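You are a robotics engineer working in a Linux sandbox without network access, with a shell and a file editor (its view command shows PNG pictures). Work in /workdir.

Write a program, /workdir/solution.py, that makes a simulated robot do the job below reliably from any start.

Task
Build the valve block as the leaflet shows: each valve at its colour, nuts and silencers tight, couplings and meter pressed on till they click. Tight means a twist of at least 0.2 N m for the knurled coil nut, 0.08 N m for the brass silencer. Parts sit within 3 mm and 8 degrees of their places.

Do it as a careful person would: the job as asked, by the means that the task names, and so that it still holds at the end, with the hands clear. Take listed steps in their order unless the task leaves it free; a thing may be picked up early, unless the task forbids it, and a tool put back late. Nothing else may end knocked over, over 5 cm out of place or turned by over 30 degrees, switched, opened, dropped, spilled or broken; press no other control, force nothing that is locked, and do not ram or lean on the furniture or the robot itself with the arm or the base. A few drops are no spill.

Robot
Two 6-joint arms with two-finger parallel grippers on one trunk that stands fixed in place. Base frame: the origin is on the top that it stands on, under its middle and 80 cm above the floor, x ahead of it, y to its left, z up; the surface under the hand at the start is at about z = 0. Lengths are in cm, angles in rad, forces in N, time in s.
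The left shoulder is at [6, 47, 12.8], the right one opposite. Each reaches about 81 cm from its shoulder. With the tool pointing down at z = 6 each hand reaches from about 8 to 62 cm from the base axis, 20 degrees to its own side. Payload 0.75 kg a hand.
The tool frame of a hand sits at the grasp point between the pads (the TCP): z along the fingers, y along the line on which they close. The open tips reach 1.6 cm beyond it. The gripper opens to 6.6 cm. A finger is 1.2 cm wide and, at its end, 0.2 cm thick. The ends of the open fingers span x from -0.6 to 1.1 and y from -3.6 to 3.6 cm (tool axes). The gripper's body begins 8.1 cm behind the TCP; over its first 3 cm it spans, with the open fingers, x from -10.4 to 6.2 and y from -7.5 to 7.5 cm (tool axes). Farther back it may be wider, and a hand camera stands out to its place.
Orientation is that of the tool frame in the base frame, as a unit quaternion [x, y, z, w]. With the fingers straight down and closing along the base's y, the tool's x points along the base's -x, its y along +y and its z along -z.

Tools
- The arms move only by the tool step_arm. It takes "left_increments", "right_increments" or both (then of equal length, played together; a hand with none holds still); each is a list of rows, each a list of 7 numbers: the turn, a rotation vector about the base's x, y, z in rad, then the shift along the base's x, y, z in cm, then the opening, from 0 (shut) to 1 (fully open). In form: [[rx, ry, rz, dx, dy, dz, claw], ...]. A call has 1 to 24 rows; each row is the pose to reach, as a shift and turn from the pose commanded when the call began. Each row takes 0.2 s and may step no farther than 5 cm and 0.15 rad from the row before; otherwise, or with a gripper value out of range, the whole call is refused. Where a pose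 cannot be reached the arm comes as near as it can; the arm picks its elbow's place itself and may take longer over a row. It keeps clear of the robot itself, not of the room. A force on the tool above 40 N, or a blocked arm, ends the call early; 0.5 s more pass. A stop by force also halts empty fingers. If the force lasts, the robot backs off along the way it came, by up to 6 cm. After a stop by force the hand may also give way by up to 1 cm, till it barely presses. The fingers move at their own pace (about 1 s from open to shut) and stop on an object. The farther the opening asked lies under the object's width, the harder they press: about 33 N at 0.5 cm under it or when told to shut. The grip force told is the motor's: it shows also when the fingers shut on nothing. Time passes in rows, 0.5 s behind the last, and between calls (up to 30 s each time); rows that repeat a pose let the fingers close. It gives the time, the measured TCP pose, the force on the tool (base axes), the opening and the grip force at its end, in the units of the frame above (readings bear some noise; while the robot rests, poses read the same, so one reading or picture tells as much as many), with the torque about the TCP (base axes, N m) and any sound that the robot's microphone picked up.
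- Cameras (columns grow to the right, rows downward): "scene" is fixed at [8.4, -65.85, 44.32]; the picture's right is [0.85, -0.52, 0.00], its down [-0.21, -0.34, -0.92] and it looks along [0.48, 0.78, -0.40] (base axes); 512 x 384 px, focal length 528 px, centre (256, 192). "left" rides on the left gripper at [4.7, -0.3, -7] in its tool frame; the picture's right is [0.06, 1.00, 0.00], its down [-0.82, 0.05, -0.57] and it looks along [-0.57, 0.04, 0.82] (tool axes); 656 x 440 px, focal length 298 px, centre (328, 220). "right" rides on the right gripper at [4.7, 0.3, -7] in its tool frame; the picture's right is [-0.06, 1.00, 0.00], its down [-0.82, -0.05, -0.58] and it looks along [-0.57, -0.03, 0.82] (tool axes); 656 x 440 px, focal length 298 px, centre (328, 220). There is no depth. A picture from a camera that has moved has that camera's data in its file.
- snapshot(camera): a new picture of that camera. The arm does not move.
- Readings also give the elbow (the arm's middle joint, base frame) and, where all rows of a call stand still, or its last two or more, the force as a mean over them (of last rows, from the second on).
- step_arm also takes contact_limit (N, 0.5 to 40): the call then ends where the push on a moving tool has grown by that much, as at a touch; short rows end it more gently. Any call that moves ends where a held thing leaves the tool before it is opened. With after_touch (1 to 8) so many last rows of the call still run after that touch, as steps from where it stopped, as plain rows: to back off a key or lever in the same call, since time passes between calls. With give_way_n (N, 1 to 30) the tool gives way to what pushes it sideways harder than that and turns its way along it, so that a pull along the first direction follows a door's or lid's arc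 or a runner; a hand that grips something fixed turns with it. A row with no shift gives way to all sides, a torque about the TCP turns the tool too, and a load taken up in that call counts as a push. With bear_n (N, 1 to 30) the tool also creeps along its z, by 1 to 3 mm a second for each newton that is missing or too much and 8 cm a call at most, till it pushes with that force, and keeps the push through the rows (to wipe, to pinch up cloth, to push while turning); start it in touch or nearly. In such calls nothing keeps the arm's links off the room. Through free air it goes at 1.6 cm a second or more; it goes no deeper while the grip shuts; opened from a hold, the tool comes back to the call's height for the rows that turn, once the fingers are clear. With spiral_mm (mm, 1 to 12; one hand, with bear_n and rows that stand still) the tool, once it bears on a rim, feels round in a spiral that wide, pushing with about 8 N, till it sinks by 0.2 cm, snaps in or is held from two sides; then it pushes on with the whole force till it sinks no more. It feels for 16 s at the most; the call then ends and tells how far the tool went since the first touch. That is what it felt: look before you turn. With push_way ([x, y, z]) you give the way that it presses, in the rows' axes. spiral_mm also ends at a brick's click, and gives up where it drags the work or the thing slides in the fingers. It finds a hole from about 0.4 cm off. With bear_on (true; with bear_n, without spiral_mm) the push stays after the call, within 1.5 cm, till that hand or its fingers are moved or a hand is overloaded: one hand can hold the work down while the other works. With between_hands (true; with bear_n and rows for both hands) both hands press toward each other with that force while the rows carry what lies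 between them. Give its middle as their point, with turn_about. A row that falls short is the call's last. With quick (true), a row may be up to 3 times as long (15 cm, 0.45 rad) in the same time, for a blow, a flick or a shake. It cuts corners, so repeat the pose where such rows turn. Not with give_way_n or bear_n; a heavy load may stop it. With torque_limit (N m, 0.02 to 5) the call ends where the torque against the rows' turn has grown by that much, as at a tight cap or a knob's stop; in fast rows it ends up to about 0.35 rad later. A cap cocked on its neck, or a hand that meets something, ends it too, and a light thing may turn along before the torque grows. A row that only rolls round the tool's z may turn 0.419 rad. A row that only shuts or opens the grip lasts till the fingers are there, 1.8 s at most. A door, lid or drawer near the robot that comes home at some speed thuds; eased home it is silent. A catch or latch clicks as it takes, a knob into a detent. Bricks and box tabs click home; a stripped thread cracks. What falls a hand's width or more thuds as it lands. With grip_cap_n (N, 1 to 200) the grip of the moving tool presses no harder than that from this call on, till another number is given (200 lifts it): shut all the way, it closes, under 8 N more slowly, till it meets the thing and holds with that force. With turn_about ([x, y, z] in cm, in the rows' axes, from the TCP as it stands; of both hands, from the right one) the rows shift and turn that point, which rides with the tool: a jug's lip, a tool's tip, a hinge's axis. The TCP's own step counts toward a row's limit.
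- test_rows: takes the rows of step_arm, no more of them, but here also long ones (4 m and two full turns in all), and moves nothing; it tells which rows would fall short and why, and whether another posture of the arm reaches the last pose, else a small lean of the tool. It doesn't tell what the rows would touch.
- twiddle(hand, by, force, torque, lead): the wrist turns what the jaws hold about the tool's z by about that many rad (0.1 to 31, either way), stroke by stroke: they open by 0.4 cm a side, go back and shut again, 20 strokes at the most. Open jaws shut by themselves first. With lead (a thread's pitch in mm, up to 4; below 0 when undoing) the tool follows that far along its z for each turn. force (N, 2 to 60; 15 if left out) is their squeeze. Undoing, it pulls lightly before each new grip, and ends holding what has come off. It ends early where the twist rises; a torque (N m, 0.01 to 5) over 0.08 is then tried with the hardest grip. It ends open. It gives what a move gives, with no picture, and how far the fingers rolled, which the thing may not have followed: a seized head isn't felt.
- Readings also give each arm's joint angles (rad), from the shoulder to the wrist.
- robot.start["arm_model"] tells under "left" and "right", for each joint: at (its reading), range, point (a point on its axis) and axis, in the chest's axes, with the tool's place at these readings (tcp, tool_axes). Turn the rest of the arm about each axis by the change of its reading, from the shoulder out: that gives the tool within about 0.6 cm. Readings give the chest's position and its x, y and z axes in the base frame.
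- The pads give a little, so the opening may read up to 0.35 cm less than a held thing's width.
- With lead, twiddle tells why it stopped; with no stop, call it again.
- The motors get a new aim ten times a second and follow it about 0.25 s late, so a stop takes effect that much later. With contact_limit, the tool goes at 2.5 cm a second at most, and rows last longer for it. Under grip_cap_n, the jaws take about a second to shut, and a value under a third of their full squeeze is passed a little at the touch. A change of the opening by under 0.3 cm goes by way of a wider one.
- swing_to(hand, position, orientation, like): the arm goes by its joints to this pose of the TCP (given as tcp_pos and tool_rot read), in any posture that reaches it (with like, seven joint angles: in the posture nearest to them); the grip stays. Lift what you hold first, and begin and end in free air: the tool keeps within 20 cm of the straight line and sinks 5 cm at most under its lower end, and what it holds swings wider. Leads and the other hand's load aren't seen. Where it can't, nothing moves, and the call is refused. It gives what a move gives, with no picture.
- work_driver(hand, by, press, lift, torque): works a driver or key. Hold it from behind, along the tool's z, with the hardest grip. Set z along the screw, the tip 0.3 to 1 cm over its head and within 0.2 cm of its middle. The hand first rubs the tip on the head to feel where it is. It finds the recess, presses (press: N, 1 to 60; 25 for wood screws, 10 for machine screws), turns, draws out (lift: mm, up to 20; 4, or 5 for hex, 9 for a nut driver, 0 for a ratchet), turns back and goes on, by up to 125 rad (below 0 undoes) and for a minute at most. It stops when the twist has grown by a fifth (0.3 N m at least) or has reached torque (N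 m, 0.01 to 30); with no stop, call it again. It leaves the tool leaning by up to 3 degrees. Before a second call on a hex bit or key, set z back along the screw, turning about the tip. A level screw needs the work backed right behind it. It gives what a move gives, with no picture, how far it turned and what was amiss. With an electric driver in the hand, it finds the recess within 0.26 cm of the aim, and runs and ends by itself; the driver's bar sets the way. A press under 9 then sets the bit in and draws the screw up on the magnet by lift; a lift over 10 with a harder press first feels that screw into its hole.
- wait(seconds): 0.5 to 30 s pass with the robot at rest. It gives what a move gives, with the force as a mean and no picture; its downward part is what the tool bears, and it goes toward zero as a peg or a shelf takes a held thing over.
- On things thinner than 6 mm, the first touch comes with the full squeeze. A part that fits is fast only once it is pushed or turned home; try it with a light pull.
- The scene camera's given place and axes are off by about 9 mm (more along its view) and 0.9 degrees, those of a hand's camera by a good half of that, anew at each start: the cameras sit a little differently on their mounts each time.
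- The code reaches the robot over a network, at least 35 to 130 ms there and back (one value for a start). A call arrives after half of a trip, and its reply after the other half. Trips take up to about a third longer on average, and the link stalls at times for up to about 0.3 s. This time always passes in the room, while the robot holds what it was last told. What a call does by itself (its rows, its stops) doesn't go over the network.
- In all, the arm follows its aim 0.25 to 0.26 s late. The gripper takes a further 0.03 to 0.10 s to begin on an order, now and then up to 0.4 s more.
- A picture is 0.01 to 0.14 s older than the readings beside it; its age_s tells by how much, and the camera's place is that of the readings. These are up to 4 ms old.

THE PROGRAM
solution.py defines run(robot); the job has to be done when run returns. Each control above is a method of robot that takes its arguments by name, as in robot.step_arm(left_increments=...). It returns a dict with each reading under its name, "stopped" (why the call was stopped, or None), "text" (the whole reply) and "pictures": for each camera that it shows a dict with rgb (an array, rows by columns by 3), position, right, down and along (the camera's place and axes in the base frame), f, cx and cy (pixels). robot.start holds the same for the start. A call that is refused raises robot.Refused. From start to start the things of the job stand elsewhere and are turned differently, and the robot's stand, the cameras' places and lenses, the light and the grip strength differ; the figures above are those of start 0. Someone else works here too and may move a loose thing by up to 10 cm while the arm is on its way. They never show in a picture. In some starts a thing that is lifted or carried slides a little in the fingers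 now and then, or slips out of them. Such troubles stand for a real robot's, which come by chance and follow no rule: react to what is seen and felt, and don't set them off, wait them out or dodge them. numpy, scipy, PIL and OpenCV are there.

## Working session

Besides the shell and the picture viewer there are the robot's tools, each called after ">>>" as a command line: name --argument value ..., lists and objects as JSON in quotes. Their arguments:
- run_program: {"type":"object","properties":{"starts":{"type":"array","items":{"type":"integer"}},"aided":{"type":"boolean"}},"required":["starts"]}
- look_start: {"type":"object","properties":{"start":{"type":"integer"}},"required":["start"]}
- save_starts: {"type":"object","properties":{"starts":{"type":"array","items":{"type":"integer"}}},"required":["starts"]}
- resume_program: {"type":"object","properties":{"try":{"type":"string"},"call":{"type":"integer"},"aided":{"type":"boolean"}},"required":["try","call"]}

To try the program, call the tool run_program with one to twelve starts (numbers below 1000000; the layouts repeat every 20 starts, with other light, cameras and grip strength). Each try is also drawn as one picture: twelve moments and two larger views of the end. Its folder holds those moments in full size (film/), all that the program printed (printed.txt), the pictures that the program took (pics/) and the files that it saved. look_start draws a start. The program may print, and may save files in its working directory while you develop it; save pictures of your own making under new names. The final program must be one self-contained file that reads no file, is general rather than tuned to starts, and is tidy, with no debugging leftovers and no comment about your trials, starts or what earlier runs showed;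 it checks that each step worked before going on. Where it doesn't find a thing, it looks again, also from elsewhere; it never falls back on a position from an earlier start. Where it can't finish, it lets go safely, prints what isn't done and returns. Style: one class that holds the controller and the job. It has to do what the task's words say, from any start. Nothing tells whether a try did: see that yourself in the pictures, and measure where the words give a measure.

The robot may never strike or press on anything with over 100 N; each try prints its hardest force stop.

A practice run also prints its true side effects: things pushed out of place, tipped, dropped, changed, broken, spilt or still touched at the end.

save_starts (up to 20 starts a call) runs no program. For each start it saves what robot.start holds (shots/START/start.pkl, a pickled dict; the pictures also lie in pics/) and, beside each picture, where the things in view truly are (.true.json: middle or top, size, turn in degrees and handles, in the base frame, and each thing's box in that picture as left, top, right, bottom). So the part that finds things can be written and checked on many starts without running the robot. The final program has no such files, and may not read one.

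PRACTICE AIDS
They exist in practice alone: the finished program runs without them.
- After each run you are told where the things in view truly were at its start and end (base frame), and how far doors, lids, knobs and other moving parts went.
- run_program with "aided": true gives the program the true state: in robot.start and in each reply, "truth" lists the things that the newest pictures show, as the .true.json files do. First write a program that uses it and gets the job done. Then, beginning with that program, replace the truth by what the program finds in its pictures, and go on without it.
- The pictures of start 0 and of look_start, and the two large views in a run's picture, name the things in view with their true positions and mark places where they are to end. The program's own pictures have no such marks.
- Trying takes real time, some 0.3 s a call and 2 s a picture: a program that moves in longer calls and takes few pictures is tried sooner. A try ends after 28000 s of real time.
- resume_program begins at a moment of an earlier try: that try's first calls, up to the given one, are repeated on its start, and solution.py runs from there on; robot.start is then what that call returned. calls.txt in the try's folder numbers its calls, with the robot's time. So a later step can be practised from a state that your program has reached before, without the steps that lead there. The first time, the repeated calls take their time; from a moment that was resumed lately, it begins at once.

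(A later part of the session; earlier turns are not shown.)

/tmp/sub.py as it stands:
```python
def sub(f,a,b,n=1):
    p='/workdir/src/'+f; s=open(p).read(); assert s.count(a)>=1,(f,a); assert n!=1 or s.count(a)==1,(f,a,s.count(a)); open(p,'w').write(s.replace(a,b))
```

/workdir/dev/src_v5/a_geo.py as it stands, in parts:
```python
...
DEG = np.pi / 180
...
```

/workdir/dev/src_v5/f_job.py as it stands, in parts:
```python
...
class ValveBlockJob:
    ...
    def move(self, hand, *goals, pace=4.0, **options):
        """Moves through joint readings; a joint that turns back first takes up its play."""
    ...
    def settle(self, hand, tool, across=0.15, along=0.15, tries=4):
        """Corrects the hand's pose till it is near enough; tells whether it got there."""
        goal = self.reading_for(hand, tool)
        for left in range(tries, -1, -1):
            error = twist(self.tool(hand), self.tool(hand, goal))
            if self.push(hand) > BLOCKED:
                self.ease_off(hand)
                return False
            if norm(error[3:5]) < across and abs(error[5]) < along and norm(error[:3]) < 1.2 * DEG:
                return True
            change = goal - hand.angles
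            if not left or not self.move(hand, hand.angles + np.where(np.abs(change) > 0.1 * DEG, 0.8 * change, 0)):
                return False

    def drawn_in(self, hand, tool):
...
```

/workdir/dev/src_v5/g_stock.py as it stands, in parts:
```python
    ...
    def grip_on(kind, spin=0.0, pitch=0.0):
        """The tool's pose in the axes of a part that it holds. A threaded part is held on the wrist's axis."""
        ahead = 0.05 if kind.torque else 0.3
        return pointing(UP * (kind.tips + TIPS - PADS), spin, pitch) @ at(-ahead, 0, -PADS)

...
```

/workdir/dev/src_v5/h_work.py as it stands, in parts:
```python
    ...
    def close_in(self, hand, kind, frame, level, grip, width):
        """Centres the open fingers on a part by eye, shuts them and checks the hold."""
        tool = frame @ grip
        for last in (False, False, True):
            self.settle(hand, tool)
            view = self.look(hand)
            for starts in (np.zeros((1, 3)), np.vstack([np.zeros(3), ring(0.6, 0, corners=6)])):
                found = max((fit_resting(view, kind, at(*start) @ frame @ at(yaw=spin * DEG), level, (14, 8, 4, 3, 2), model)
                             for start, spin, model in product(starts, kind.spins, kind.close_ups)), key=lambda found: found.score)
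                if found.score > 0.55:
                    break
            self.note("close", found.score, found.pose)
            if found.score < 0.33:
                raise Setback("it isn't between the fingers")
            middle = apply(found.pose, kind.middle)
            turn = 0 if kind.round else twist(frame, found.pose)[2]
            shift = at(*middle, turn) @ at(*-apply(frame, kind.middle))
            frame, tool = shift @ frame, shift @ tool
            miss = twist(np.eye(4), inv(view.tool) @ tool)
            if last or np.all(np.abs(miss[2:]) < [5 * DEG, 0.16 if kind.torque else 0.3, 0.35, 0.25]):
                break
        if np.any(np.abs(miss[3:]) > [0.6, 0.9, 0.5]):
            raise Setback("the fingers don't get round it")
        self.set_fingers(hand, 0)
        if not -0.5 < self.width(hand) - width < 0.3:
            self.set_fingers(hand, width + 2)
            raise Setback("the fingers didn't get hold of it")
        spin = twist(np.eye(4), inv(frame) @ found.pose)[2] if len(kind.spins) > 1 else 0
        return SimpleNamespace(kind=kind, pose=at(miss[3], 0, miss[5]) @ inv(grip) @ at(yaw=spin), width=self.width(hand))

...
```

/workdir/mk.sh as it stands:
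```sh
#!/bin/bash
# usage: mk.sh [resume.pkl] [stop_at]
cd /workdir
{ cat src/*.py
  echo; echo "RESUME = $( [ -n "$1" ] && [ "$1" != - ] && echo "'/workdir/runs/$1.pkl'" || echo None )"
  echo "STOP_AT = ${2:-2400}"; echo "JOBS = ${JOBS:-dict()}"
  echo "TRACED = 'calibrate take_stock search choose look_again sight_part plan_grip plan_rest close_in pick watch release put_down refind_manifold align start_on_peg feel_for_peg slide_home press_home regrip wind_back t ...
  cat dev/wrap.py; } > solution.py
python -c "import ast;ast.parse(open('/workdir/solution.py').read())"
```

```bash
cd /workdir; python - <<'E'
exec(open('/tmp/sub.py').read())
sub('h_work.py', "        for last in (False, False, True):\n            self.settle(hand, tool)", "        for _ in range(5 if kind.torque else 3):\n            self.settle(hand, tool)")
sub('h_work.py', "            if last or np.all(np.abs(miss[2:]) < [5 * DEG, 0.16 if kind.torque else 0.3, 0.35, 0.25]):\n                break\n        if np.any(np.abs(miss[3:]) > [0.6, 0.9, 0.5]):",
 "            if np.all(np.abs(miss[2:]) < [5 * DEG, 0.15 if kind.torque else 0.3, 0.35, 0.25]):\n                break\n        if np.any(np.abs(miss[3:]) > [0.25 if kind.torque else 0.6, 0.9, 0.5]):")
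sub('g_stock.py', "ahead = 0.05 if kind.torque else 0.3", "ahead = 0.08 if kind.torque else 0.3")
sub('f_job.py', """            change = goal - hand.angles
            if not left or not self.move(hand, hand.angles + np.where(np.abs(change) > 0.1 * DEG, 0.8 * change, 0)):
                return False""", """            change = goal - hand.angles
            nearer = hand.angles + np.where(np.abs(change) > 0.1 * DEG, 0.8 * change, 0)
            if not left or not self.move(hand, nearer, nearer):
                return False""")
E
grep -n "nearer" src/f_job.py; python tools/lint.py | grep -E "no attr|no call|never used"; ./mk.sh - 1900; python - <<'E'
import numpy as np
# rows_to with zero span
count=int(np.ceil(0.3*1.1+0.6)); print(count)
E
```

```text
173:            nearer = hand.angles + np.where(np.abs(change) > 0.1 * DEG, 0.8 * change, 0)
174:            if not left or not self.move(hand, nearer, nearer):
1
```

>>> run_program --starts '[501,504,507,509,514,516,517,518,510,512,513,515]' --aided true

```text
start 501: the program ran to its end; ended at 1556 s after 1094 calls; force stops 0; side effects: none; picture: runs/020_start501/film.png
truly, at the start (base frame, cm): valve gasket middle [47.1, 26.0, 3.3], turned -90.0 degrees; blue valve middle [30.2, 20.0, 3.6], turned -13.0 degrees; solenoid coil middle [46.3, 31.9, 2.7], turned 71.0 degrees; valve gasket middle [47.1, 19.5, 3.3], turned -90.0 degrees; yellow valve middle [39.2, 29.0, 3.6], turned 69.0 degrees; solenoid coil middle [44.8, -12.6, 3.6], turned -20.0 degrees; valve gasket middle [47.1, 13.0, 3.3], turned -90.0 degrees; red valve middle [30.8, 26.8, 3.6], turned -73.0 degrees; solenoid coil middle [55.5, -2.3, 2.7], turned -121.0 degrees; knurled coil nut middle [52.4, -14.4, 2.1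], turned 1.0 degrees; outlet coupling middle [37.0, -16.4, 3.6], turned 144.0 degrees; knurled coil nut middle [46.5, -20.5, 3.0], turned -90.0 degrees; outlet coupling middle [40.0, -22.3, 3.6], turned -90.0 degrees; knurled coil nut middle [53.1, -25.9, 2.1], turned 65.0 degrees; outlet coupling middle [42.7, -26.8, 3.6], turned -113.0 degrees; brass silencer middle [34.7, -20.7, 3.8], turned -59.0 degrees
truly, at the end (base frame, cm): valve gasket middle [33.1, 4.6, 4.8], turned -91.0 degrees; blue valve middle [33.1, 4.6, 6.4], turned -92.0 degrees; solenoid coil middle [33.0, 4.6, 9.0], turned 87.0 degrees; yellow valve middle [32.9, -1.3, 6.4], turned -92.0 degrees; solenoid coil middle [32.7, -7.4, 9.0], turned -33.0 degrees; valve gasket middle [32.8, -7.4, 4.8], turned -91.0 degrees; red valve middle [32.8, -7.4, 6.4], turned -92.0 degrees; solenoid coil middle [32.9, -1.4, 9.0], turned -143.0 degrees; knurled coil nut middle [33.0, 4.6, 11.0], turned -12.0 degrees; outlet coupling middle [28.4, 4.7, 6.1], turned -159.0 degrees; knurled coil nut middle [32.7, -7.4, 11.0], turned -131.0 degrees; outlet coupling middle [28.3, -1.3, 6.1], turned -108.0 degrees; knurled coil nut middle [32.9, -1.4, 11.0], turned -95.0 degrees; outlet coupling middle [28.1, -7.3, 6.1], turned -126.0 degrees; brass silencer middle [28.5, -13.1, 6.0], turned -74.0 degrees; brass silencer middle [33.7, -13.2, 6.0], turned -60.0 degrees
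nut: the fingers didn't get hold of it [437]x1; meter: it isn't home [1078]x1; The valve block is built. [1094]x1;
gas44 gas61 gas34 blu38 red62 yel76 coi32 coi36 coi79 nut326 nut130 nut158 cou78 cou46 cou36 sil101 sil94 met59 cpu 99 MB 199

start 504: the program ran to its end; ended at 1373 s after 925 calls; force stops 0; side effects: none; picture: runs/020_start504/film.png
truly, at the start (base frame, cm): valve gasket middle [47.1, 16.0, 3.3], turned -90.0 degrees; blue valve middle [31.7, 9.5, 3.6], turned -123.0 degrees; solenoid coil middle [55.4, -19.6, 2.7], turned -60.0 degrees; valve gasket middle [47.1, 9.5, 3.3], turned -90.0 degrees; yellow valve middle [41.0, 20.8, 3.4], turned -9.0 degrees; solenoid coil middle [54.2, 11.9, 2.7], turned -140.0 degrees; valve gasket middle [47.1, 3.0, 3.3], turned -90.0 degrees; red valve middle [25.1, 14.8, 3.6], turned 117.0 degrees; solenoid coil middle [52.7, -31.0, 2.7], turned -177.0 degrees; knurled coil nut middle [48.3, -24.8, 3.0], turned -177.0 degrees; outlet coupling middle [41.1, -25.9, 3.6], turned 87.0 degrees; knurled coil nut middle [46.5, -30.5, 3.0], turned -90.0 degrees; outlet coupling middle [38.1, -30.8, 3.6], turned -148.0 degrees; knurled coil nut middle [48.1, -38.0, 3.0], turned -172.0 degrees; outlet coupling middle [40.0, -37.1, 3.6], turned -90.0 degrees; brass silencer middle [26.8, -33.6, 3.8], turned 126.0 degrees
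truly, at the end (base frame, cm): valve gasket middle [35.0, -10.5, 4.8], turned -90.0 degrees; blue valve middle [35.0, -4.5, 6.4], turned -91.0 degrees; solenoid coil middle [34.9, -16.5, 9.0], turned -77.0 degrees; valve gasket middle [34.9, -16.5, 4.8], turned -91.0 degrees; yellow valve middle [34.9, -10.5, 6.4], turned -91.0 degrees; solenoid coil middle [34.9, -10.4, 9.0], turned -148.0 degrees; valve gasket middle [35.0, -4.4, 4.8], turned -91.0 degrees; red valve middle [34.9, -16.5, 6.4], turned -90.0 degrees; solenoid coil middle [35.0, -4.4, 9.0], turned 166.0 degrees; knurled coil nut middle [34.9, -10.5, 11.0], turned 147.0 degrees; outlet coupling middle [30.3, -10.4, 6.1], turned 73.0 degrees; knurled coil nut middle [34.8, -16.5, 11.0], turned -134.0 degrees; outlet coupling middle [30.2, -16.4, 6.2], turned -162.0 degrees; knurled coil nut middle [34.9, -4.5, 11.0], turned 148.0 degrees; outlet coupling middle [30.4, -4.4, 6.1], turned -110.0 degrees; brass silencer middle [35.9, -22.3, 6.0], turned 179.0 degrees
gasket: it isn't home [94]x1; coil: it isn't between the fingers [342]x1; meter: it isn't home [907]x1; The valve block is built. [925]x1;
gas74 gas64 gas60 blu62 red74 yel72 coi51 coi40 coi68 nut123 nut122 nut119 cou31 cou25 cou24 sil114 sil121 met64 cpu 72 MB 199

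start 507: the program ran to its end; ended at 2058 s after 1434 calls; force stops 0; side effects: none; picture: runs/020_start507/film.png
truly, at the start (base frame, cm): valve gasket middle [47.0, 21.0, 3.3], turned -90.0 degrees; blue valve middle [26.2, 12.5, 3.6], turned 173.0 degrees; solenoid coil middle [42.2, -3.9, 3.6], turned -27.0 degrees; valve gasket middle [47.0, 14.5, 3.3], turned -90.0 degrees; yellow valve middle [38.5, 26.3, 3.2], turned -99.0 degrees; solenoid coil middle [56.1, 12.8, 2.7], turned 37.0 degrees; valve gasket middle [47.0, 8.0, 3.3], turned -90.0 degrees; red valve middle [30.6, 22.2, 3.6], turned 2.0 degrees; solenoid coil middle [40.0, -25.1, 3.6], turned -33.0 degrees; knurled coil nut middle [49.2, -21.2, 3.0], turned -131.0 degrees; outlet coupling middle [41.7, -18.6, 3.6], turned 31.0 degrees; knurled coil nut middle [54.2, -26.1, 2.1], turned -132.0 degrees; outlet coupling middle [44.4, -24.4, 3.6], turned -155.0 degrees; knurled coil nut middle [48.2, -33.9, 3.0], turned -59.0 degrees; outlet coupling middle [37.4, -33.3, 3.6], turned -84.0 degrees; brass silencer middle [30.0, -23.6, 3.8], turned 147.0 degrees
truly, at the end (base frame, cm): valve gasket middle [34.8, 1.1, 4.8], turned -90.0 degrees; blue valve middle [34.8, 1.2, 6.4], turned -90.0 degrees; solenoid coil middle [34.8, -4.9, 7.1], turned -76.0 degrees; valve gasket middle [34.9, -4.8, 4.8], turned -90.0 degrees; yellow valve middle [16.2, 0.3, 2.1], turned 88.0 degrees; solenoid coil middle [34.8, 1.1, 9.0], turned 50.0 degrees; valve gasket middle [34.9, -10.9, 4.8], turned -90.0 degrees; red valve middle [34.8, -10.9, 6.4], turned -90.0 degrees; solenoid coil middle [34.8, -10.9, 9.0], turned -48.0 degrees; knurled coil nut middle [34.8, 1.1, 11.0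], turned -140.0 degrees; outlet coupling middle [41.7, -18.6, 3.6], turned 31.0 degrees; knurled coil nut middle [32.1, -5.3, 5.6], turned 54.0 degrees; outlet coupling middle [44.4, -24.4, 3.6], turned -155.0 degrees; knurled coil nut middle [34.8, -10.9, 11.0], turned -104.0 degrees; outlet coupling middle [37.4, -33.3, 3.6], turned -84.0 degrees; brass silencer middle [30.0, -23.6, 3.8], turned 147.0 degrees
CUT OFF
red valve: it isn't between the fingers [200]x1; yellow valve: it isn't between the fingers [260, 267]x2; yellow valve: the arm was stopped on its way [311, 315, 316]x8; coil: it isn't to be seen on its peg [415]x1; coil: it isn't in sight [473, 527, 581]x9; nut: it isn't between the fingers [1101]x1; nut: it isn't in sight [1162, 1217, 1271]x6;
gas46 gas52 gas68 blu39 red95 yel134FAIL coi56 coi37 coi623FAIL nut158 nut130 cpu 390 MB 225

start 509: the program ran to its end; ended at 1514 s after 1074 calls; force stops 0; side effects: none; picture: runs/020_start509/film.png
truly, at the start (base frame, cm): valve gasket middle [42.1, 26.0, 3.3], turned -90.0 degrees; blue valve middle [29.2, 22.4, 3.6], turned 127.0 degrees; solenoid coil middle [51.8, -3.9, 2.7], turned 2.0 degrees; valve gasket middle [42.1, 19.5, 3.3], turned -90.0 degrees; yellow valve middle [36.1, 32.8, 2.7], turned -155.0 degrees; solenoid coil middle [45.2, 2.0, 3.6], turned 57.0 degrees; valve gasket middle [42.1, 13.0, 3.3], turned -90.0 degrees; red valve middle [20.7, 27.9, 3.6], turned -161.0 degrees; solenoid coil middle [50.9, -26.2, 2.7], turned -126.0 degrees; knurled coil nut middle [43.2, -17.4, 3.0], turned -58.0 degrees; outlet coupling middle [38.1, -11.5, 3.6], turned -57.0 degrees; knurled coil nut middle [43.9, -22.3, 3.0], turned 159.0 degrees; outlet coupling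 middle [31.2, -20.6, 3.6], turned 120.0 degrees; knurled coil nut middle [39.6, -27.9, 3.0], turned 90.0 degrees; outlet coupling middle [35.0, -27.1, 3.6], turned -90.0 degrees; brass silencer middle [24.2, -22.2, 3.8], turned -109.0 degrees
truly, at the end (base frame, cm): valve gasket middle [28.8, 4.6, 4.8], turned -91.0 degrees; blue valve middle [28.8, 4.6, 6.4], turned -91.0 degrees; solenoid coil middle [28.7, -1.5, 9.0], turned -20.0 degrees; yellow valve middle [28.7, -1.4, 6.4], turned -90.0 degrees; solenoid coil middle [28.7, 4.6, 9.0], turned 75.0 degrees; valve gasket middle [28.7, -7.5, 4.8], turned -90.0 degrees; red valve middle [28.7, -7.5, 6.4], turned -91.0 degrees; solenoid coil middle [28.6, -7.5, 9.0], turned -142.0 degrees; knurled coil nut middle [28.8, 4.5, 11.0], turned -29.0 degrees; outlet coupling middle [24.1, -1.4, 6.1], turned -70.0 degrees; knurled coil nut middle [28.7, -1.5, 11.0], turned 116.0 degrees; outlet coupling middle [24.1, -7.4, 6.1], turned 108.0 degrees; knurled coil nut middle [28.6, -7.5, 11.0], turned 37.0 degrees; outlet coupling middle [24.2, 4.6, 6.1], turned -107.0 degrees; brass silencer middle [29.7, -13.3, 6.0], turned 178.0 degrees; brass silencer middle [24.5, -13.2, 6.0], turned -27.0 degrees
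silencer: it isn't between the fingers [722, 796]x2; silencer: it isn't home [1020]x1; meter: it isn't home [1054]x1; The valve block is built. [1074]x1;
gas47 gas55 gas30 blu37 red64 yel34 coi49 coi32 coi56 nut142 nut138 nut129 cou36 cou30 cou28 sil331 sil154 met60 cpu 99 MB 200

start 514: the program ran to its end; ended at 1354 s after 976 calls; force stops 0; side effects: none; picture: runs/020_start514/film.png
truly, at the start (base frame, cm): valve gasket middle [37.0, 21.0, 3.3], turned -90.0 degrees; blue valve middle [15.3, 16.2, 3.6], turned -35.0 degrees; solenoid coil middle [42.0, -7.7, 2.7], turned 75.0 degrees; valve gasket middle [37.0, 14.5, 3.3], turned -90.0 degrees; yellow valve middle [30.8, 26.4, 3.3], turned -116.0 degrees; solenoid coil middle [25.9, -33.5, 3.6], turned 116.0 degrees; valve gasket middle [37.0, 8.0, 3.3], turned -90.0 degrees; red valve middle [27.4, 19.4, 3.6], turned -18.0 degrees; solenoid coil middle [36.6, -7.2, 3.6], turned 174.0 degrees; knurled coil nut middle [36.5, -19.5, 3.0], turned -90.0 degrees; outlet coupling middle [31.6, -20.8, 3.6], turned -135.0 degrees; knurled coil nut middle [36.5, -25.5, 3.0], turned -90.0 degrees; outlet coupling middle [32.4, -25.8, 3.6], turned 158.0 degrees; knurled coil nut middle [41.8, -30.2, 2.1], turned -23.0 degrees; outlet coupling middle [30.0, -32.1, 3.6], turned -90.0 degrees; brass silencer middle [17.1, -26.7, 3.8], turned 156.0 degrees
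truly, at the end (base frame, cm): valve gasket middle [24.4, -1.7, 4.8], turned -94.0 degrees; blue valve middle [24.4, -1.7, 6.4], turned -93.0 degrees; solenoid coil middle [23.9, -7.7, 9.0], turned 57.0 degrees; yellow valve middle [24.0, -7.7, 6.4], turned -93.0 degrees; solenoid coil middle [24.3, -1.7, 9.0], turned 95.0 degrees; valve gasket middle [23.7, -13.7, 4.8], turned -93.0 degrees; red valve middle [23.7, -13.7, 6.4], turned -93.0 degrees; solenoid coil middle [23.6, -13.7, 9.0], turned 156.0 degrees; knurled coil nut middle [24.0, -7.7, 11.0], turned -128.0 degrees; outlet coupling middle [19.4, -7.4, 6.1], turned -154.0 degrees; knurled coil nut middle [24.3, -1.7, 11.0], turned -131.0 degrees; outlet coupling middle [19.1, -13.4, 6.1], turned 140.0 degrees; knurled coil nut middle [23.7, -13.7, 11.0], turned -39.0 degrees; outlet coupling middle [19.7, -1.4, 6.1], turned -108.0 degrees; brass silencer middle [24.4, -19.5, 6.0], turned 141.0 degrees; brass silencer middle [19.2, -19.2, 6.0], turned 59.0 degrees
meter: it isn't home [961]x1; The valve block is built. [976]x1;
gas46 gas59 gas62 blu41 red59 yel63 coi30 coi34 coi32 nut151 nut143 nut129 cou37 cou29 cou33 sil153 sil118 met73 cpu 75 MB 200

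start 516: the program ran to its end; ended at 1485 s after 1058 calls; force stops 0; side effects: none; picture: runs/020_start516/film.png
truly, at the start (base frame, cm): valve gasket middle [47.1, 26.0, 3.3], turned -90.0 degrees; blue valve middle [26.4, 22.3, 3.6], turned 98.0 degrees; solenoid coil middle [56.7, 12.5, 2.7], turned 102.0 degrees; valve gasket middle [47.1, 19.5, 3.3], turned -90.0 degrees; yellow valve middle [40.1, 25.5, 3.6], turned -90.0 degrees; solenoid coil middle [41.1, 11.3, 3.6], turned 16.0 degrees; valve gasket middle [47.1, 13.0, 3.3], turned -90.0 degrees; red valve middle [32.6, 25.5, 3.6], turned -90.0 degrees; solenoid coil middle [25.7, 10.9, 3.6], turned 76.0 degrees; knurled coil nut middle [48.6, -9.6, 3.0], turned -139.0 degrees; outlet coupling middle [42.4, -18.5, 3.6], turned -16.0 degrees; knurled coil nut middle [48.7, -14.4, 3.0], turned 0.0 degrees; outlet coupling middle [37.0, -20.8, 3.6], turned 58.0 degrees; knurled coil nut middle [44.4, -27.9, 3.0], turned -150.0 degrees; outlet coupling middle [40.0, -27.1, 3.6], turned -90.0 degrees; brass silencer middle [28.2, -17.6, 3.8], turned -24.0 degrees
truly, at the end (base frame, cm): valve gasket middle [33.3, 7.2, 4.8], turned -91.0 degrees; blue valve middle [33.2, 7.2, 6.4], turned -91.0 degrees; solenoid coil middle [33.1, 1.2, 9.0], turned 132.0 degrees; valve gasket middle [33.1, 1.2, 4.8], turned -91.0 degrees; yellow valve middle [33.1, 1.2, 6.4], turned -92.0 degrees; solenoid coil middle [33.1, -4.8, 9.0], turned -14.0 degrees; valve gasket middle [33.2, -4.8, 4.8], turned -91.0 degrees; red valve middle [33.1, -4.9, 6.4], turned -91.0 degrees; solenoid coil middle [33.2, 7.1, 9.0], turned 91.0 degrees; knurled coil nut middle [33.2, 7.2, 11.0], turned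 171.0 degrees; outlet coupling middle [28.5, 1.2, 6.1], turned -27.0 degrees; knurled coil nut middle [33.1, 1.2, 11.0], turned -12.0 degrees; outlet coupling middle [28.6, 7.2, 6.1], turned 42.0 degrees; knurled coil nut middle [33.0, -4.8, 11.0], turned 169.0 degrees; outlet coupling middle [28.4, -4.8, 6.1], turned -109.0 degrees; brass silencer middle [28.9, -10.6, 6.0], turned -43.0 degrees
gasket: it isn't home [118, 129, 143]x6; coupling: it isn't between the fingers [740]x1; silencer: it isn't home [938]x1; meter: it isn't home [1044]x1; The valve block is built. [1058]x1;
gas38 gas172 gas42 blu38 red55 yel52 coi28 coi58 coi54 nut158 nut135 nut161 cou96 cou44 cou31 sil105 sil94 met66 cpu 83 MB 200

start 517: the program ran to its end; ended at 1409 s after 987 calls; force stops 0; side effects: none; picture: runs/020_start517/film.png
truly, at the start (base frame, cm): valve gasket middle [47.1, 16.0, 3.3], turned -90.0 degrees; blue valve middle [34.8, 8.4, 3.6], turned -180.0 degrees; solenoid coil middle [55.7, -1.1, 2.7], turned 167.0 degrees; valve gasket middle [47.1, 9.5, 3.3], turned -90.0 degrees; yellow valve middle [40.5, 20.7, 3.4], turned -22.0 degrees; solenoid coil middle [44.8, -5.4, 3.6], turned -97.0 degrees; valve gasket middle [47.1, 3.0, 3.3], turned -90.0 degrees; red valve middle [27.7, 12.4, 3.6], turned 48.0 degrees; solenoid coil middle [52.5, -31.8, 2.7], turned -81.0 degrees; knurled coil nut middle [44.6, -19.0, 3.0], turned -55.0 degrees; outlet coupling middle [36.5, -28.6, 3.6], turned -94.0 degrees; knurled coil nut middle [46.7, -31.6, 3.0], turned -91.0 degrees; outlet coupling middle [42.6, -30.7, 3.6], turned -40.0 degrees; knurled coil nut middle [46.5, -36.5, 3.0], turned -90.0 degrees; outlet coupling middle [37.1,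 -37.8, 3.6], turned 109.0 degrees; brass silencer middle [28.2, -28.6, 3.8], turned 60.0 degrees
truly, at the end (base frame, cm): valve gasket middle [34.5, -10.9, 4.8], turned -93.0 degrees; blue valve middle [34.7, -5.0, 6.4], turned -93.0 degrees; solenoid coil middle [34.4, -11.0, 9.0], turned 131.0 degrees; valve gasket middle [34.2, -17.0, 4.8], turned -93.0 degrees; yellow valve middle [34.4, -11.0, 6.4], turned -93.0 degrees; solenoid coil middle [34.1, -16.9, 9.0], turned -115.0 degrees; valve gasket middle [34.7, -5.0, 4.8], turned -93.0 degrees; red valve middle [34.2, -16.9, 6.4], turned -93.0 degrees; solenoid coil middle [34.6, -5.0, 9.0], turned -98.0 degrees; knurled coil nut middle [34.4, -11.0, 11.0], turned -92.0 degrees; outlet coupling middle [29.6, -16.8, 6.1], turned -116.0 degrees; knurled coil nut middle [34.2, -17.0, 11.0], turned -129.0 degrees; outlet coupling middle [29.8, -10.8, 6.1], turned -56.0 degrees; knurled coil nut middle [34.7, -5.0, 11.0], turned -144.0 degrees; outlet coupling middle [30.1, -4.8, 6.1], turned 95.0 degrees; brass silencer middle [29.8, -22.6, 6.0], turned 41.0 degrees
yellow valve: the fingers don't get round it [340]x1; silencer: it isn't home [933]x1; meter: it isn't home [971]x1; The valve block is built. [987]x1;
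gas71 gas56 gas61 blu83 red89 yel126 coi34 coi33 coi62 nut126 nut116 nut127 cou28 cou26 cou30 sil128 sil93 met59 cpu 83 MB 199

start 518: the program ran to its end; ended at 1431 s after 962 calls; force stops 0; side effects: none; picture: runs/020_start518/film.png
truly, at the start (base frame, cm): valve gasket middle [47.1, 31.0, 3.3], turned -90.0 degrees; blue valve middle [30.0, 23.6, 3.6], turned 177.0 degrees; solenoid coil middle [55.9, -0.7, 2.7], turned 89.0 degrees; valve gasket middle [47.1, 24.5, 3.3], turned -90.0 degrees; yellow valve middle [40.1, 30.5, 3.6], turned -90.0 degrees; solenoid coil middle [56.7, -7.4, 2.7], turned -106.0 degrees; valve gasket middle [47.1, 18.0, 3.3], turned -90.0 degrees; red valve middle [29.6, 28.8, 3.6], turned -94.0 degrees; solenoid coil middle [56.1, -23.8, 2.7], turned 133.0 degrees; knurled coil nut middle [52.8, -12.8, 2.1], turned 175.0 degrees; outlet coupling middle [44.7, -11.7, 3.6], turned -77.0 degrees; knurled coil nut middle [46.5, -15.5, 3.0], turned -90.0 degrees; outlet coupling middle [41.7, -15.1, 3.6], turned -49.0 degrees; knurled coil nut middle [50.0, -20.5, 3.0], turned 3.0 degrees; outlet coupling middle [40.0, -22.1, 3.6], turned -90.0 degrees; brass silencer middle [34.5, -16.5, 3.8], turned -112.0 degrees
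truly, at the end (base frame, cm): valve gasket middle [33.4, 11.3, 4.8], turned -90.0 degrees; blue valve middle [33.3, 11.3, 6.4], turned -90.0 degrees; solenoid coil middle [33.3, 11.3, 9.0], turned 102.0 degrees; yellow valve middle [33.4, 5.3, 6.4], turned -89.0 degrees; solenoid coil middle [33.4, 5.3, 9.0], turned -115.0 degrees; red valve middle [33.5, -0.8, 6.4], turned -90.0 degrees; solenoid coil middle [33.5, -0.7, 9.0], turned 119.0 degrees; knurled coil nut middle [33.4, 5.3, 11.0], turned 159.0 degrees; outlet coupling middle [28.7, 11.2, 6.2], turned -67.0 degrees; knurled coil nut middle [33.3, 11.3, 11.0], turned -70.0 degrees; outlet coupling middle [28.8, 5.2, 6.1], turned -35.0 degrees; knurled coil nut middle [33.5, -0.7, 11.0], turned -36.0 degrees; outlet coupling middle [28.9, -0.8, 6.1], turned -109.0 degrees; brass silencer middle [29.4, -6.6, 6.0], turned -120.0 degrees; brass silencer middle [34.6, -6.5, 6.0], turned -55.0 degrees; pressure meter middle [31.8, 17.1, 6.4], turned -98.0 degrees
silencer: it isn't home [845]x1; meter: it isn't home [946]x1; The valve block is built. [962]x1;
gas40 gas69 gas54 blu30 red63 yel32 coi82 coi39 coi67 nut174 nut129 nut155 cou68 cou36 cou52 sil113 sil110 met57 cpu 83 MB 200

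start 510: the program ran to its end; ended at 1466 s after 1008 calls; force stops 0; side effects: none; picture: runs/020_start510/film.png
truly, at the start (base frame, cm): valve gasket middle [47.1, 16.0, 3.3], turned -90.0 degrees; blue valve middle [27.9, 8.5, 3.6], turned 160.0 degrees; solenoid coil middle [52.1, -2.5, 2.7], turned -149.0 degrees; valve gasket middle [47.1, 9.5, 3.3], turned -90.0 degrees; yellow valve middle [37.9, 22.8, 2.7], turned 28.0 degrees; solenoid coil middle [55.1, -28.1, 2.7], turned -93.0 degrees; valve gasket middle [47.1, 3.0, 3.3], turned -90.0 degrees; red valve middle [29.9, 17.2, 3.6], turned -146.0 degrees; solenoid coil middle [25.5, -0.4, 3.6], turned -107.0 degrees; knurled coil nut middle [52.4, -16.2, 2.7], turned -95.0 degrees; outlet coupling middle [41.8, -21.6, 3.6], turned 38.0 degrees; knurled coil nut middle [52.0, -23.7, 2.7], turned 94.0 degrees; outlet coupling middle [42.0, -32.5, 3.6], turned -14.0 degrees; knurled coil nut middle [54.1, -35.4, 2.1], turned 149.0 degrees; outlet coupling middle [40.0, -37.1, 3.6], turned -90.0 degrees; brass silencer middle [36.1, -30.7, 3.8], turned -30.0 degrees
truly, at the end (base frame, cm): valve gasket middle [34.3, -11.2, 4.8], turned -91.0 degrees; blue valve middle [34.4, -5.2, 6.4], turned -91.0 degrees; solenoid coil middle [34.2, -11.2, 9.0], turned -175.0 degrees; valve gasket middle [34.3, -17.2, 4.8], turned -90.0 degrees; yellow valve middle [34.3, -11.2, 6.4], turned -91.0 degrees; solenoid coil middle [34.2, -17.2, 9.0], turned -122.0 degrees; valve gasket middle [34.4, -5.2, 4.8], turned -91.0 degrees; red valve middle [34.2, -17.2, 6.4], turned -91.0 degrees; solenoid coil middle [34.3, -5.2, 9.0], turned -121.0 degrees; knurled coil nut middle [34.3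, -11.2, 11.0], turned -95.0 degrees; outlet coupling middle [29.7, -11.2, 6.1], turned 21.0 degrees; knurled coil nut middle [34.2, -17.2, 11.0], turned 141.0 degrees; outlet coupling middle [29.6, -17.2, 6.1], turned -27.0 degrees; knurled coil nut middle [34.3, -5.2, 11.0], turned 110.0 degrees; outlet coupling middle [29.7, -5.2, 6.1], turned -113.0 degrees; brass silencer middle [30.0, -23.0, 6.0], turned -56.0 degrees
nut: it isn't to be seen on its peg [526]x1; silencer: it isn't home [937]x1; meter: it isn't home [988]x1; The valve block is built. [1008]x1;
gas81 gas70 gas61 blu74 red73 yel77 coi40 coi30 coi51 nut135 nut154 nut176 cou44 cou28 cou29 sil87 sil120 met74 cpu 90 MB 200

start 512: the program ran to its end; ended at 1487 s after 1038 calls; force stops 0; side effects: none; picture: runs/020_start512/film.png
truly, at the start (base frame, cm): valve gasket middle [37.1, 21.0, 3.3], turned -90.0 degrees; blue valve middle [16.3, 15.2, 3.6], turned 60.0 degrees; solenoid coil middle [45.2, 12.7, 2.7], turned -100.0 degrees; valve gasket middle [37.1, 14.5, 3.3], turned -90.0 degrees; yellow valve middle [29.5, 28.7, 2.7], turned 68.0 degrees; solenoid coil middle [47.0, -6.4, 2.7], turned -136.0 degrees; valve gasket middle [37.1, 8.0, 3.3], turned -90.0 degrees; red valve middle [22.6, 20.5, 3.6], turned -90.0 degrees; solenoid coil middle [15.7, -22.8, 3.6], turned 10.0 degrees; knurled coil nut middle [42.0, -20.9, 2.1], turned -132.0 degrees; outlet coupling middle [32.0, -15.6, 3.6], turned -139.0 degrees; knurled coil nut middle [36.5, -25.5, 3.0], turned -90.0 degrees; outlet coupling middle [30.0, -27.3, 3.6], turned -90.0 degrees; knurled coil nut middle [41.3, -33.0, 2.5], turned -57.0 degrees; outlet coupling middle [31.3, -33.0, 3.6], turned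 -31.0 degrees; brass silencer middle [26.9, -23.1, 3.8], turned 99.0 degrees
truly, at the end (base frame, cm): valve gasket middle [24.3, -0.5, 4.8], turned -93.0 degrees; blue valve middle [24.2, -0.5, 6.4], turned -92.0 degrees; solenoid coil middle [24.1, -6.5, 9.0], turned -112.0 degrees; yellow valve middle [24.1, -6.5, 6.4], turned -91.0 degrees; solenoid coil middle [23.9, -12.5, 9.0], turned -165.0 degrees; valve gasket middle [23.9, -12.6, 4.8], turned -91.0 degrees; red valve middle [23.9, -12.6, 6.4], turned -92.0 degrees; solenoid coil middle [24.2, -0.5, 9.0], turned -10.0 degrees; knurled coil nut middle [24.1, -6.5, 11.0], turned -159.0 degrees; outlet coupling middle [19.5, -6.4, 6.1], turned -160.0 degrees; knurled coil nut middle [24.2, -0.5, 11.0], turned -128.0 degrees; outlet coupling middle [19.3, -12.4, 6.1], turned -110.0 degrees; knurled coil nut middle [23.9, -12.5, 11.0], turned 100.0 degrees; outlet coupling middle [19.6, -0.4, 6.1], turned -47.0 degrees; brass silencer middle [19.7, -18.2, 6.0], turned 75.0 degrees; brass silencer middle [24.9, -18.4, 6.0], turned 178.0 degrees
nut: it isn't between the fingers [549]x1; meter: it isn't home [1024]x1; The valve block is built. [1038]x1;
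gas43 gas60 gas62 blu44 red60 yel75 coi34 coi52 coi62 nut134 nut313 nut125 cou28 cou28 cou32 sil110 sil108 met56 cpu 91 MB 199

start 513: the program ran to its end; ended at 1973 s after 1333 calls; force stops 0; side effects: valve nut1 on the floor; picture: runs/020_start513/film.png
truly, at the start (base frame, cm): valve gasket middle [42.1, 26.0, 3.3], turned -90.0 degrees; blue valve middle [27.4, 19.0, 3.6], turned 167.0 degrees; solenoid coil middle [49.2, 31.8, 2.7], turned -75.0 degrees; valve gasket middle [42.1, 19.5, 3.3], turned -90.0 degrees; yellow valve middle [32.8, 25.1, 3.6], turned -116.0 degrees; solenoid coil middle [39.1, 31.7, 3.1], turned 151.0 degrees; valve gasket middle [42.1, 13.0, 3.3], turned -90.0 degrees; red valve middle [20.4, 25.3, 3.6], turned 179.0 degrees; solenoid coil middle [49.6, -8.3, 2.7], turned -159.0 degrees; knurled coil nut middle [49.4, -15.1, 2.1], turned -176.0 degrees; outlet coupling middle [41.4, -13.7, 3.6], turned -163.0 degrees; knurled coil nut middle [49.1, -21.6, 2.1], turned -21.0 degrees; outlet coupling middle [34.6, -21.3, 3.6], turned 127.0 degrees; knurled coil nut middle [47.0, -26.4, 2.7], turned 94.0 degrees; outlet coupling middle [32.3, -25.3, 3.6], turned -173.0 degrees; brass silencer middle [25.7, -17.0, 3.8], turned 79.0 degrees
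truly, at the end (base frame, cm): valve gasket middle [30.1, 5.9, 4.8], turned -92.0 degrees; blue valve middle [30.0, 5.8, 6.4], turned -91.0 degrees; solenoid coil middle [30.0, -0.1, 9.0], turned -60.0 degrees; valve gasket middle [30.0, -0.1, 4.8], turned -90.0 degrees; yellow valve middle [30.0, -0.1, 6.4], turned -90.0 degrees; solenoid coil middle [30.0, 5.9, 9.0], turned 73.0 degrees; valve gasket middle [30.0, -6.1, 4.8], turned -91.0 degrees; red valve middle [30.0, -6.2, 6.4], turned -91.0 degrees; solenoid coil middle [30.0, -6.2, 9.0], turned 167.0 degrees; knurled coil nut middle [30.0, 5.9, 11.0], turned 178.0 degrees; outlet coupling middle [25.4, 5.9, 6.2], turned -144.0 degrees; outlet coupling middle [25.4, -0.1, 6.1], turned 112.0 degrees; knurled coil nut middle [29.9, -6.1, 11.0], turned 116.0 degrees; outlet coupling middle [25.3, -6.1, 6.2], turned 155.0 degrees; brass silencer middle [25.7, -17.1, 3.8], turned 79.0 degrees; brass silencer middle [31.0, -11.9, 6.0], turned -109.0 degrees
coil: it slipped out of the fingers [289, 374]x2; nut: it isn't between the fingers [688]x1; nut: it isn't in sight [749, 803, 857]x9; Not done: silencer, meter [1333]x1;
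gas49 gas61 gas36 blu46 red68 yel37 coi151 coi117 coi35 nut149 nut173 nut743FAIL cou79 cou32 cou27 sil102 cpu 331 MB 221

start 515: the program ran to its end; ended at 1362 s after 919 calls; force stops 0; side effects: none; picture: runs/020_start515/film.png
truly, at the start (base frame, cm): valve gasket middle [47.1, 31.0, 3.3], turned -90.0 degrees; blue valve middle [26.3, 24.3, 3.6], turned -173.0 degrees; solenoid coil middle [52.4, 19.9, 2.7], turned 126.0 degrees; valve gasket middle [47.1, 24.5, 3.3], turned -90.0 degrees; yellow valve middle [38.8, 39.0, 2.7], turned -49.0 degrees; solenoid coil middle [27.9, -17.3, 3.6], turned 179.0 degrees; valve gasket middle [47.1, 18.0, 3.3], turned -90.0 degrees; red valve middle [29.9, 33.4, 3.6], turned -21.0 degrees; solenoid coil middle [51.7, 9.6, 3.2], turned 16.0 degrees; knurled coil nut middle [51.3, -11.2, 2.5], turned -22.0 degrees; outlet coupling middle [36.7, -11.6, 3.6], turned -92.0 degrees; knurled coil nut middle [44.7, -13.8, 3.0], turned -74.0 degrees; outlet coupling middle [40.0, -17.3, 3.6], turned -90.0 degrees; knurled coil nut middle [46.5, -21.5, 3.0], turned -90.0 degrees; outlet coupling middle [40.0, -22.1, 3.6], turned -90.0 degrees; brass silencer middle [34.8, -15.9, 3.8], turned -179.0 degrees
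truly, at the end (base frame, cm): valve gasket middle [34.7, 11.2, 4.8], turned -92.0 degrees; blue valve middle [34.6, 11.2, 6.4], turned -91.0 degrees; solenoid coil middle [34.6, 11.3, 9.0], turned 141.0 degrees; yellow valve middle [34.6, 5.2, 6.4], turned -92.0 degrees; solenoid coil middle [34.6, -0.8, 9.0], turned 165.0 degrees; valve gasket middle [34.6, -0.8, 4.8], turned -91.0 degrees; red valve middle [34.6, -0.8, 6.4], turned -91.0 degrees; solenoid coil middle [34.6, 5.2, 9.0], turned 28.0 degrees; knurled coil nut middle [34.6, 5.2, 11.0], turned -34.0 degrees; outlet coupling middle [30.0, 11.2, 6.1], turned -155.0 degrees; knurled coil nut middle [34.6, 11.2, 11.0], turned -90.0 degrees; outlet coupling middle [30.0, 5.2, 6.1], turned -111.0 degrees; knurled coil nut middle [34.5, -0.8, 11.0], turned -128.0 degrees; outlet coupling middle [29.9, -0.8, 6.1], turned -103.0 degrees; brass silencer middle [30.4, -6.6, 6.0], turned 176.0 degrees; brass silencer middle [35.6, -6.6, 6.0], turned 144.0 degrees
coil: it isn't between the fingers [249]x1; meter: it isn't home [904]x1; The valve block is built. [919]x1;
gas43 gas51 gas34 blu33 red64 yel36 coi45 coi36 coi65 nut156 nut125 nut168 cou66 cou37 cou54 sil120 sil105 met61 cpu 82 MB 200
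```

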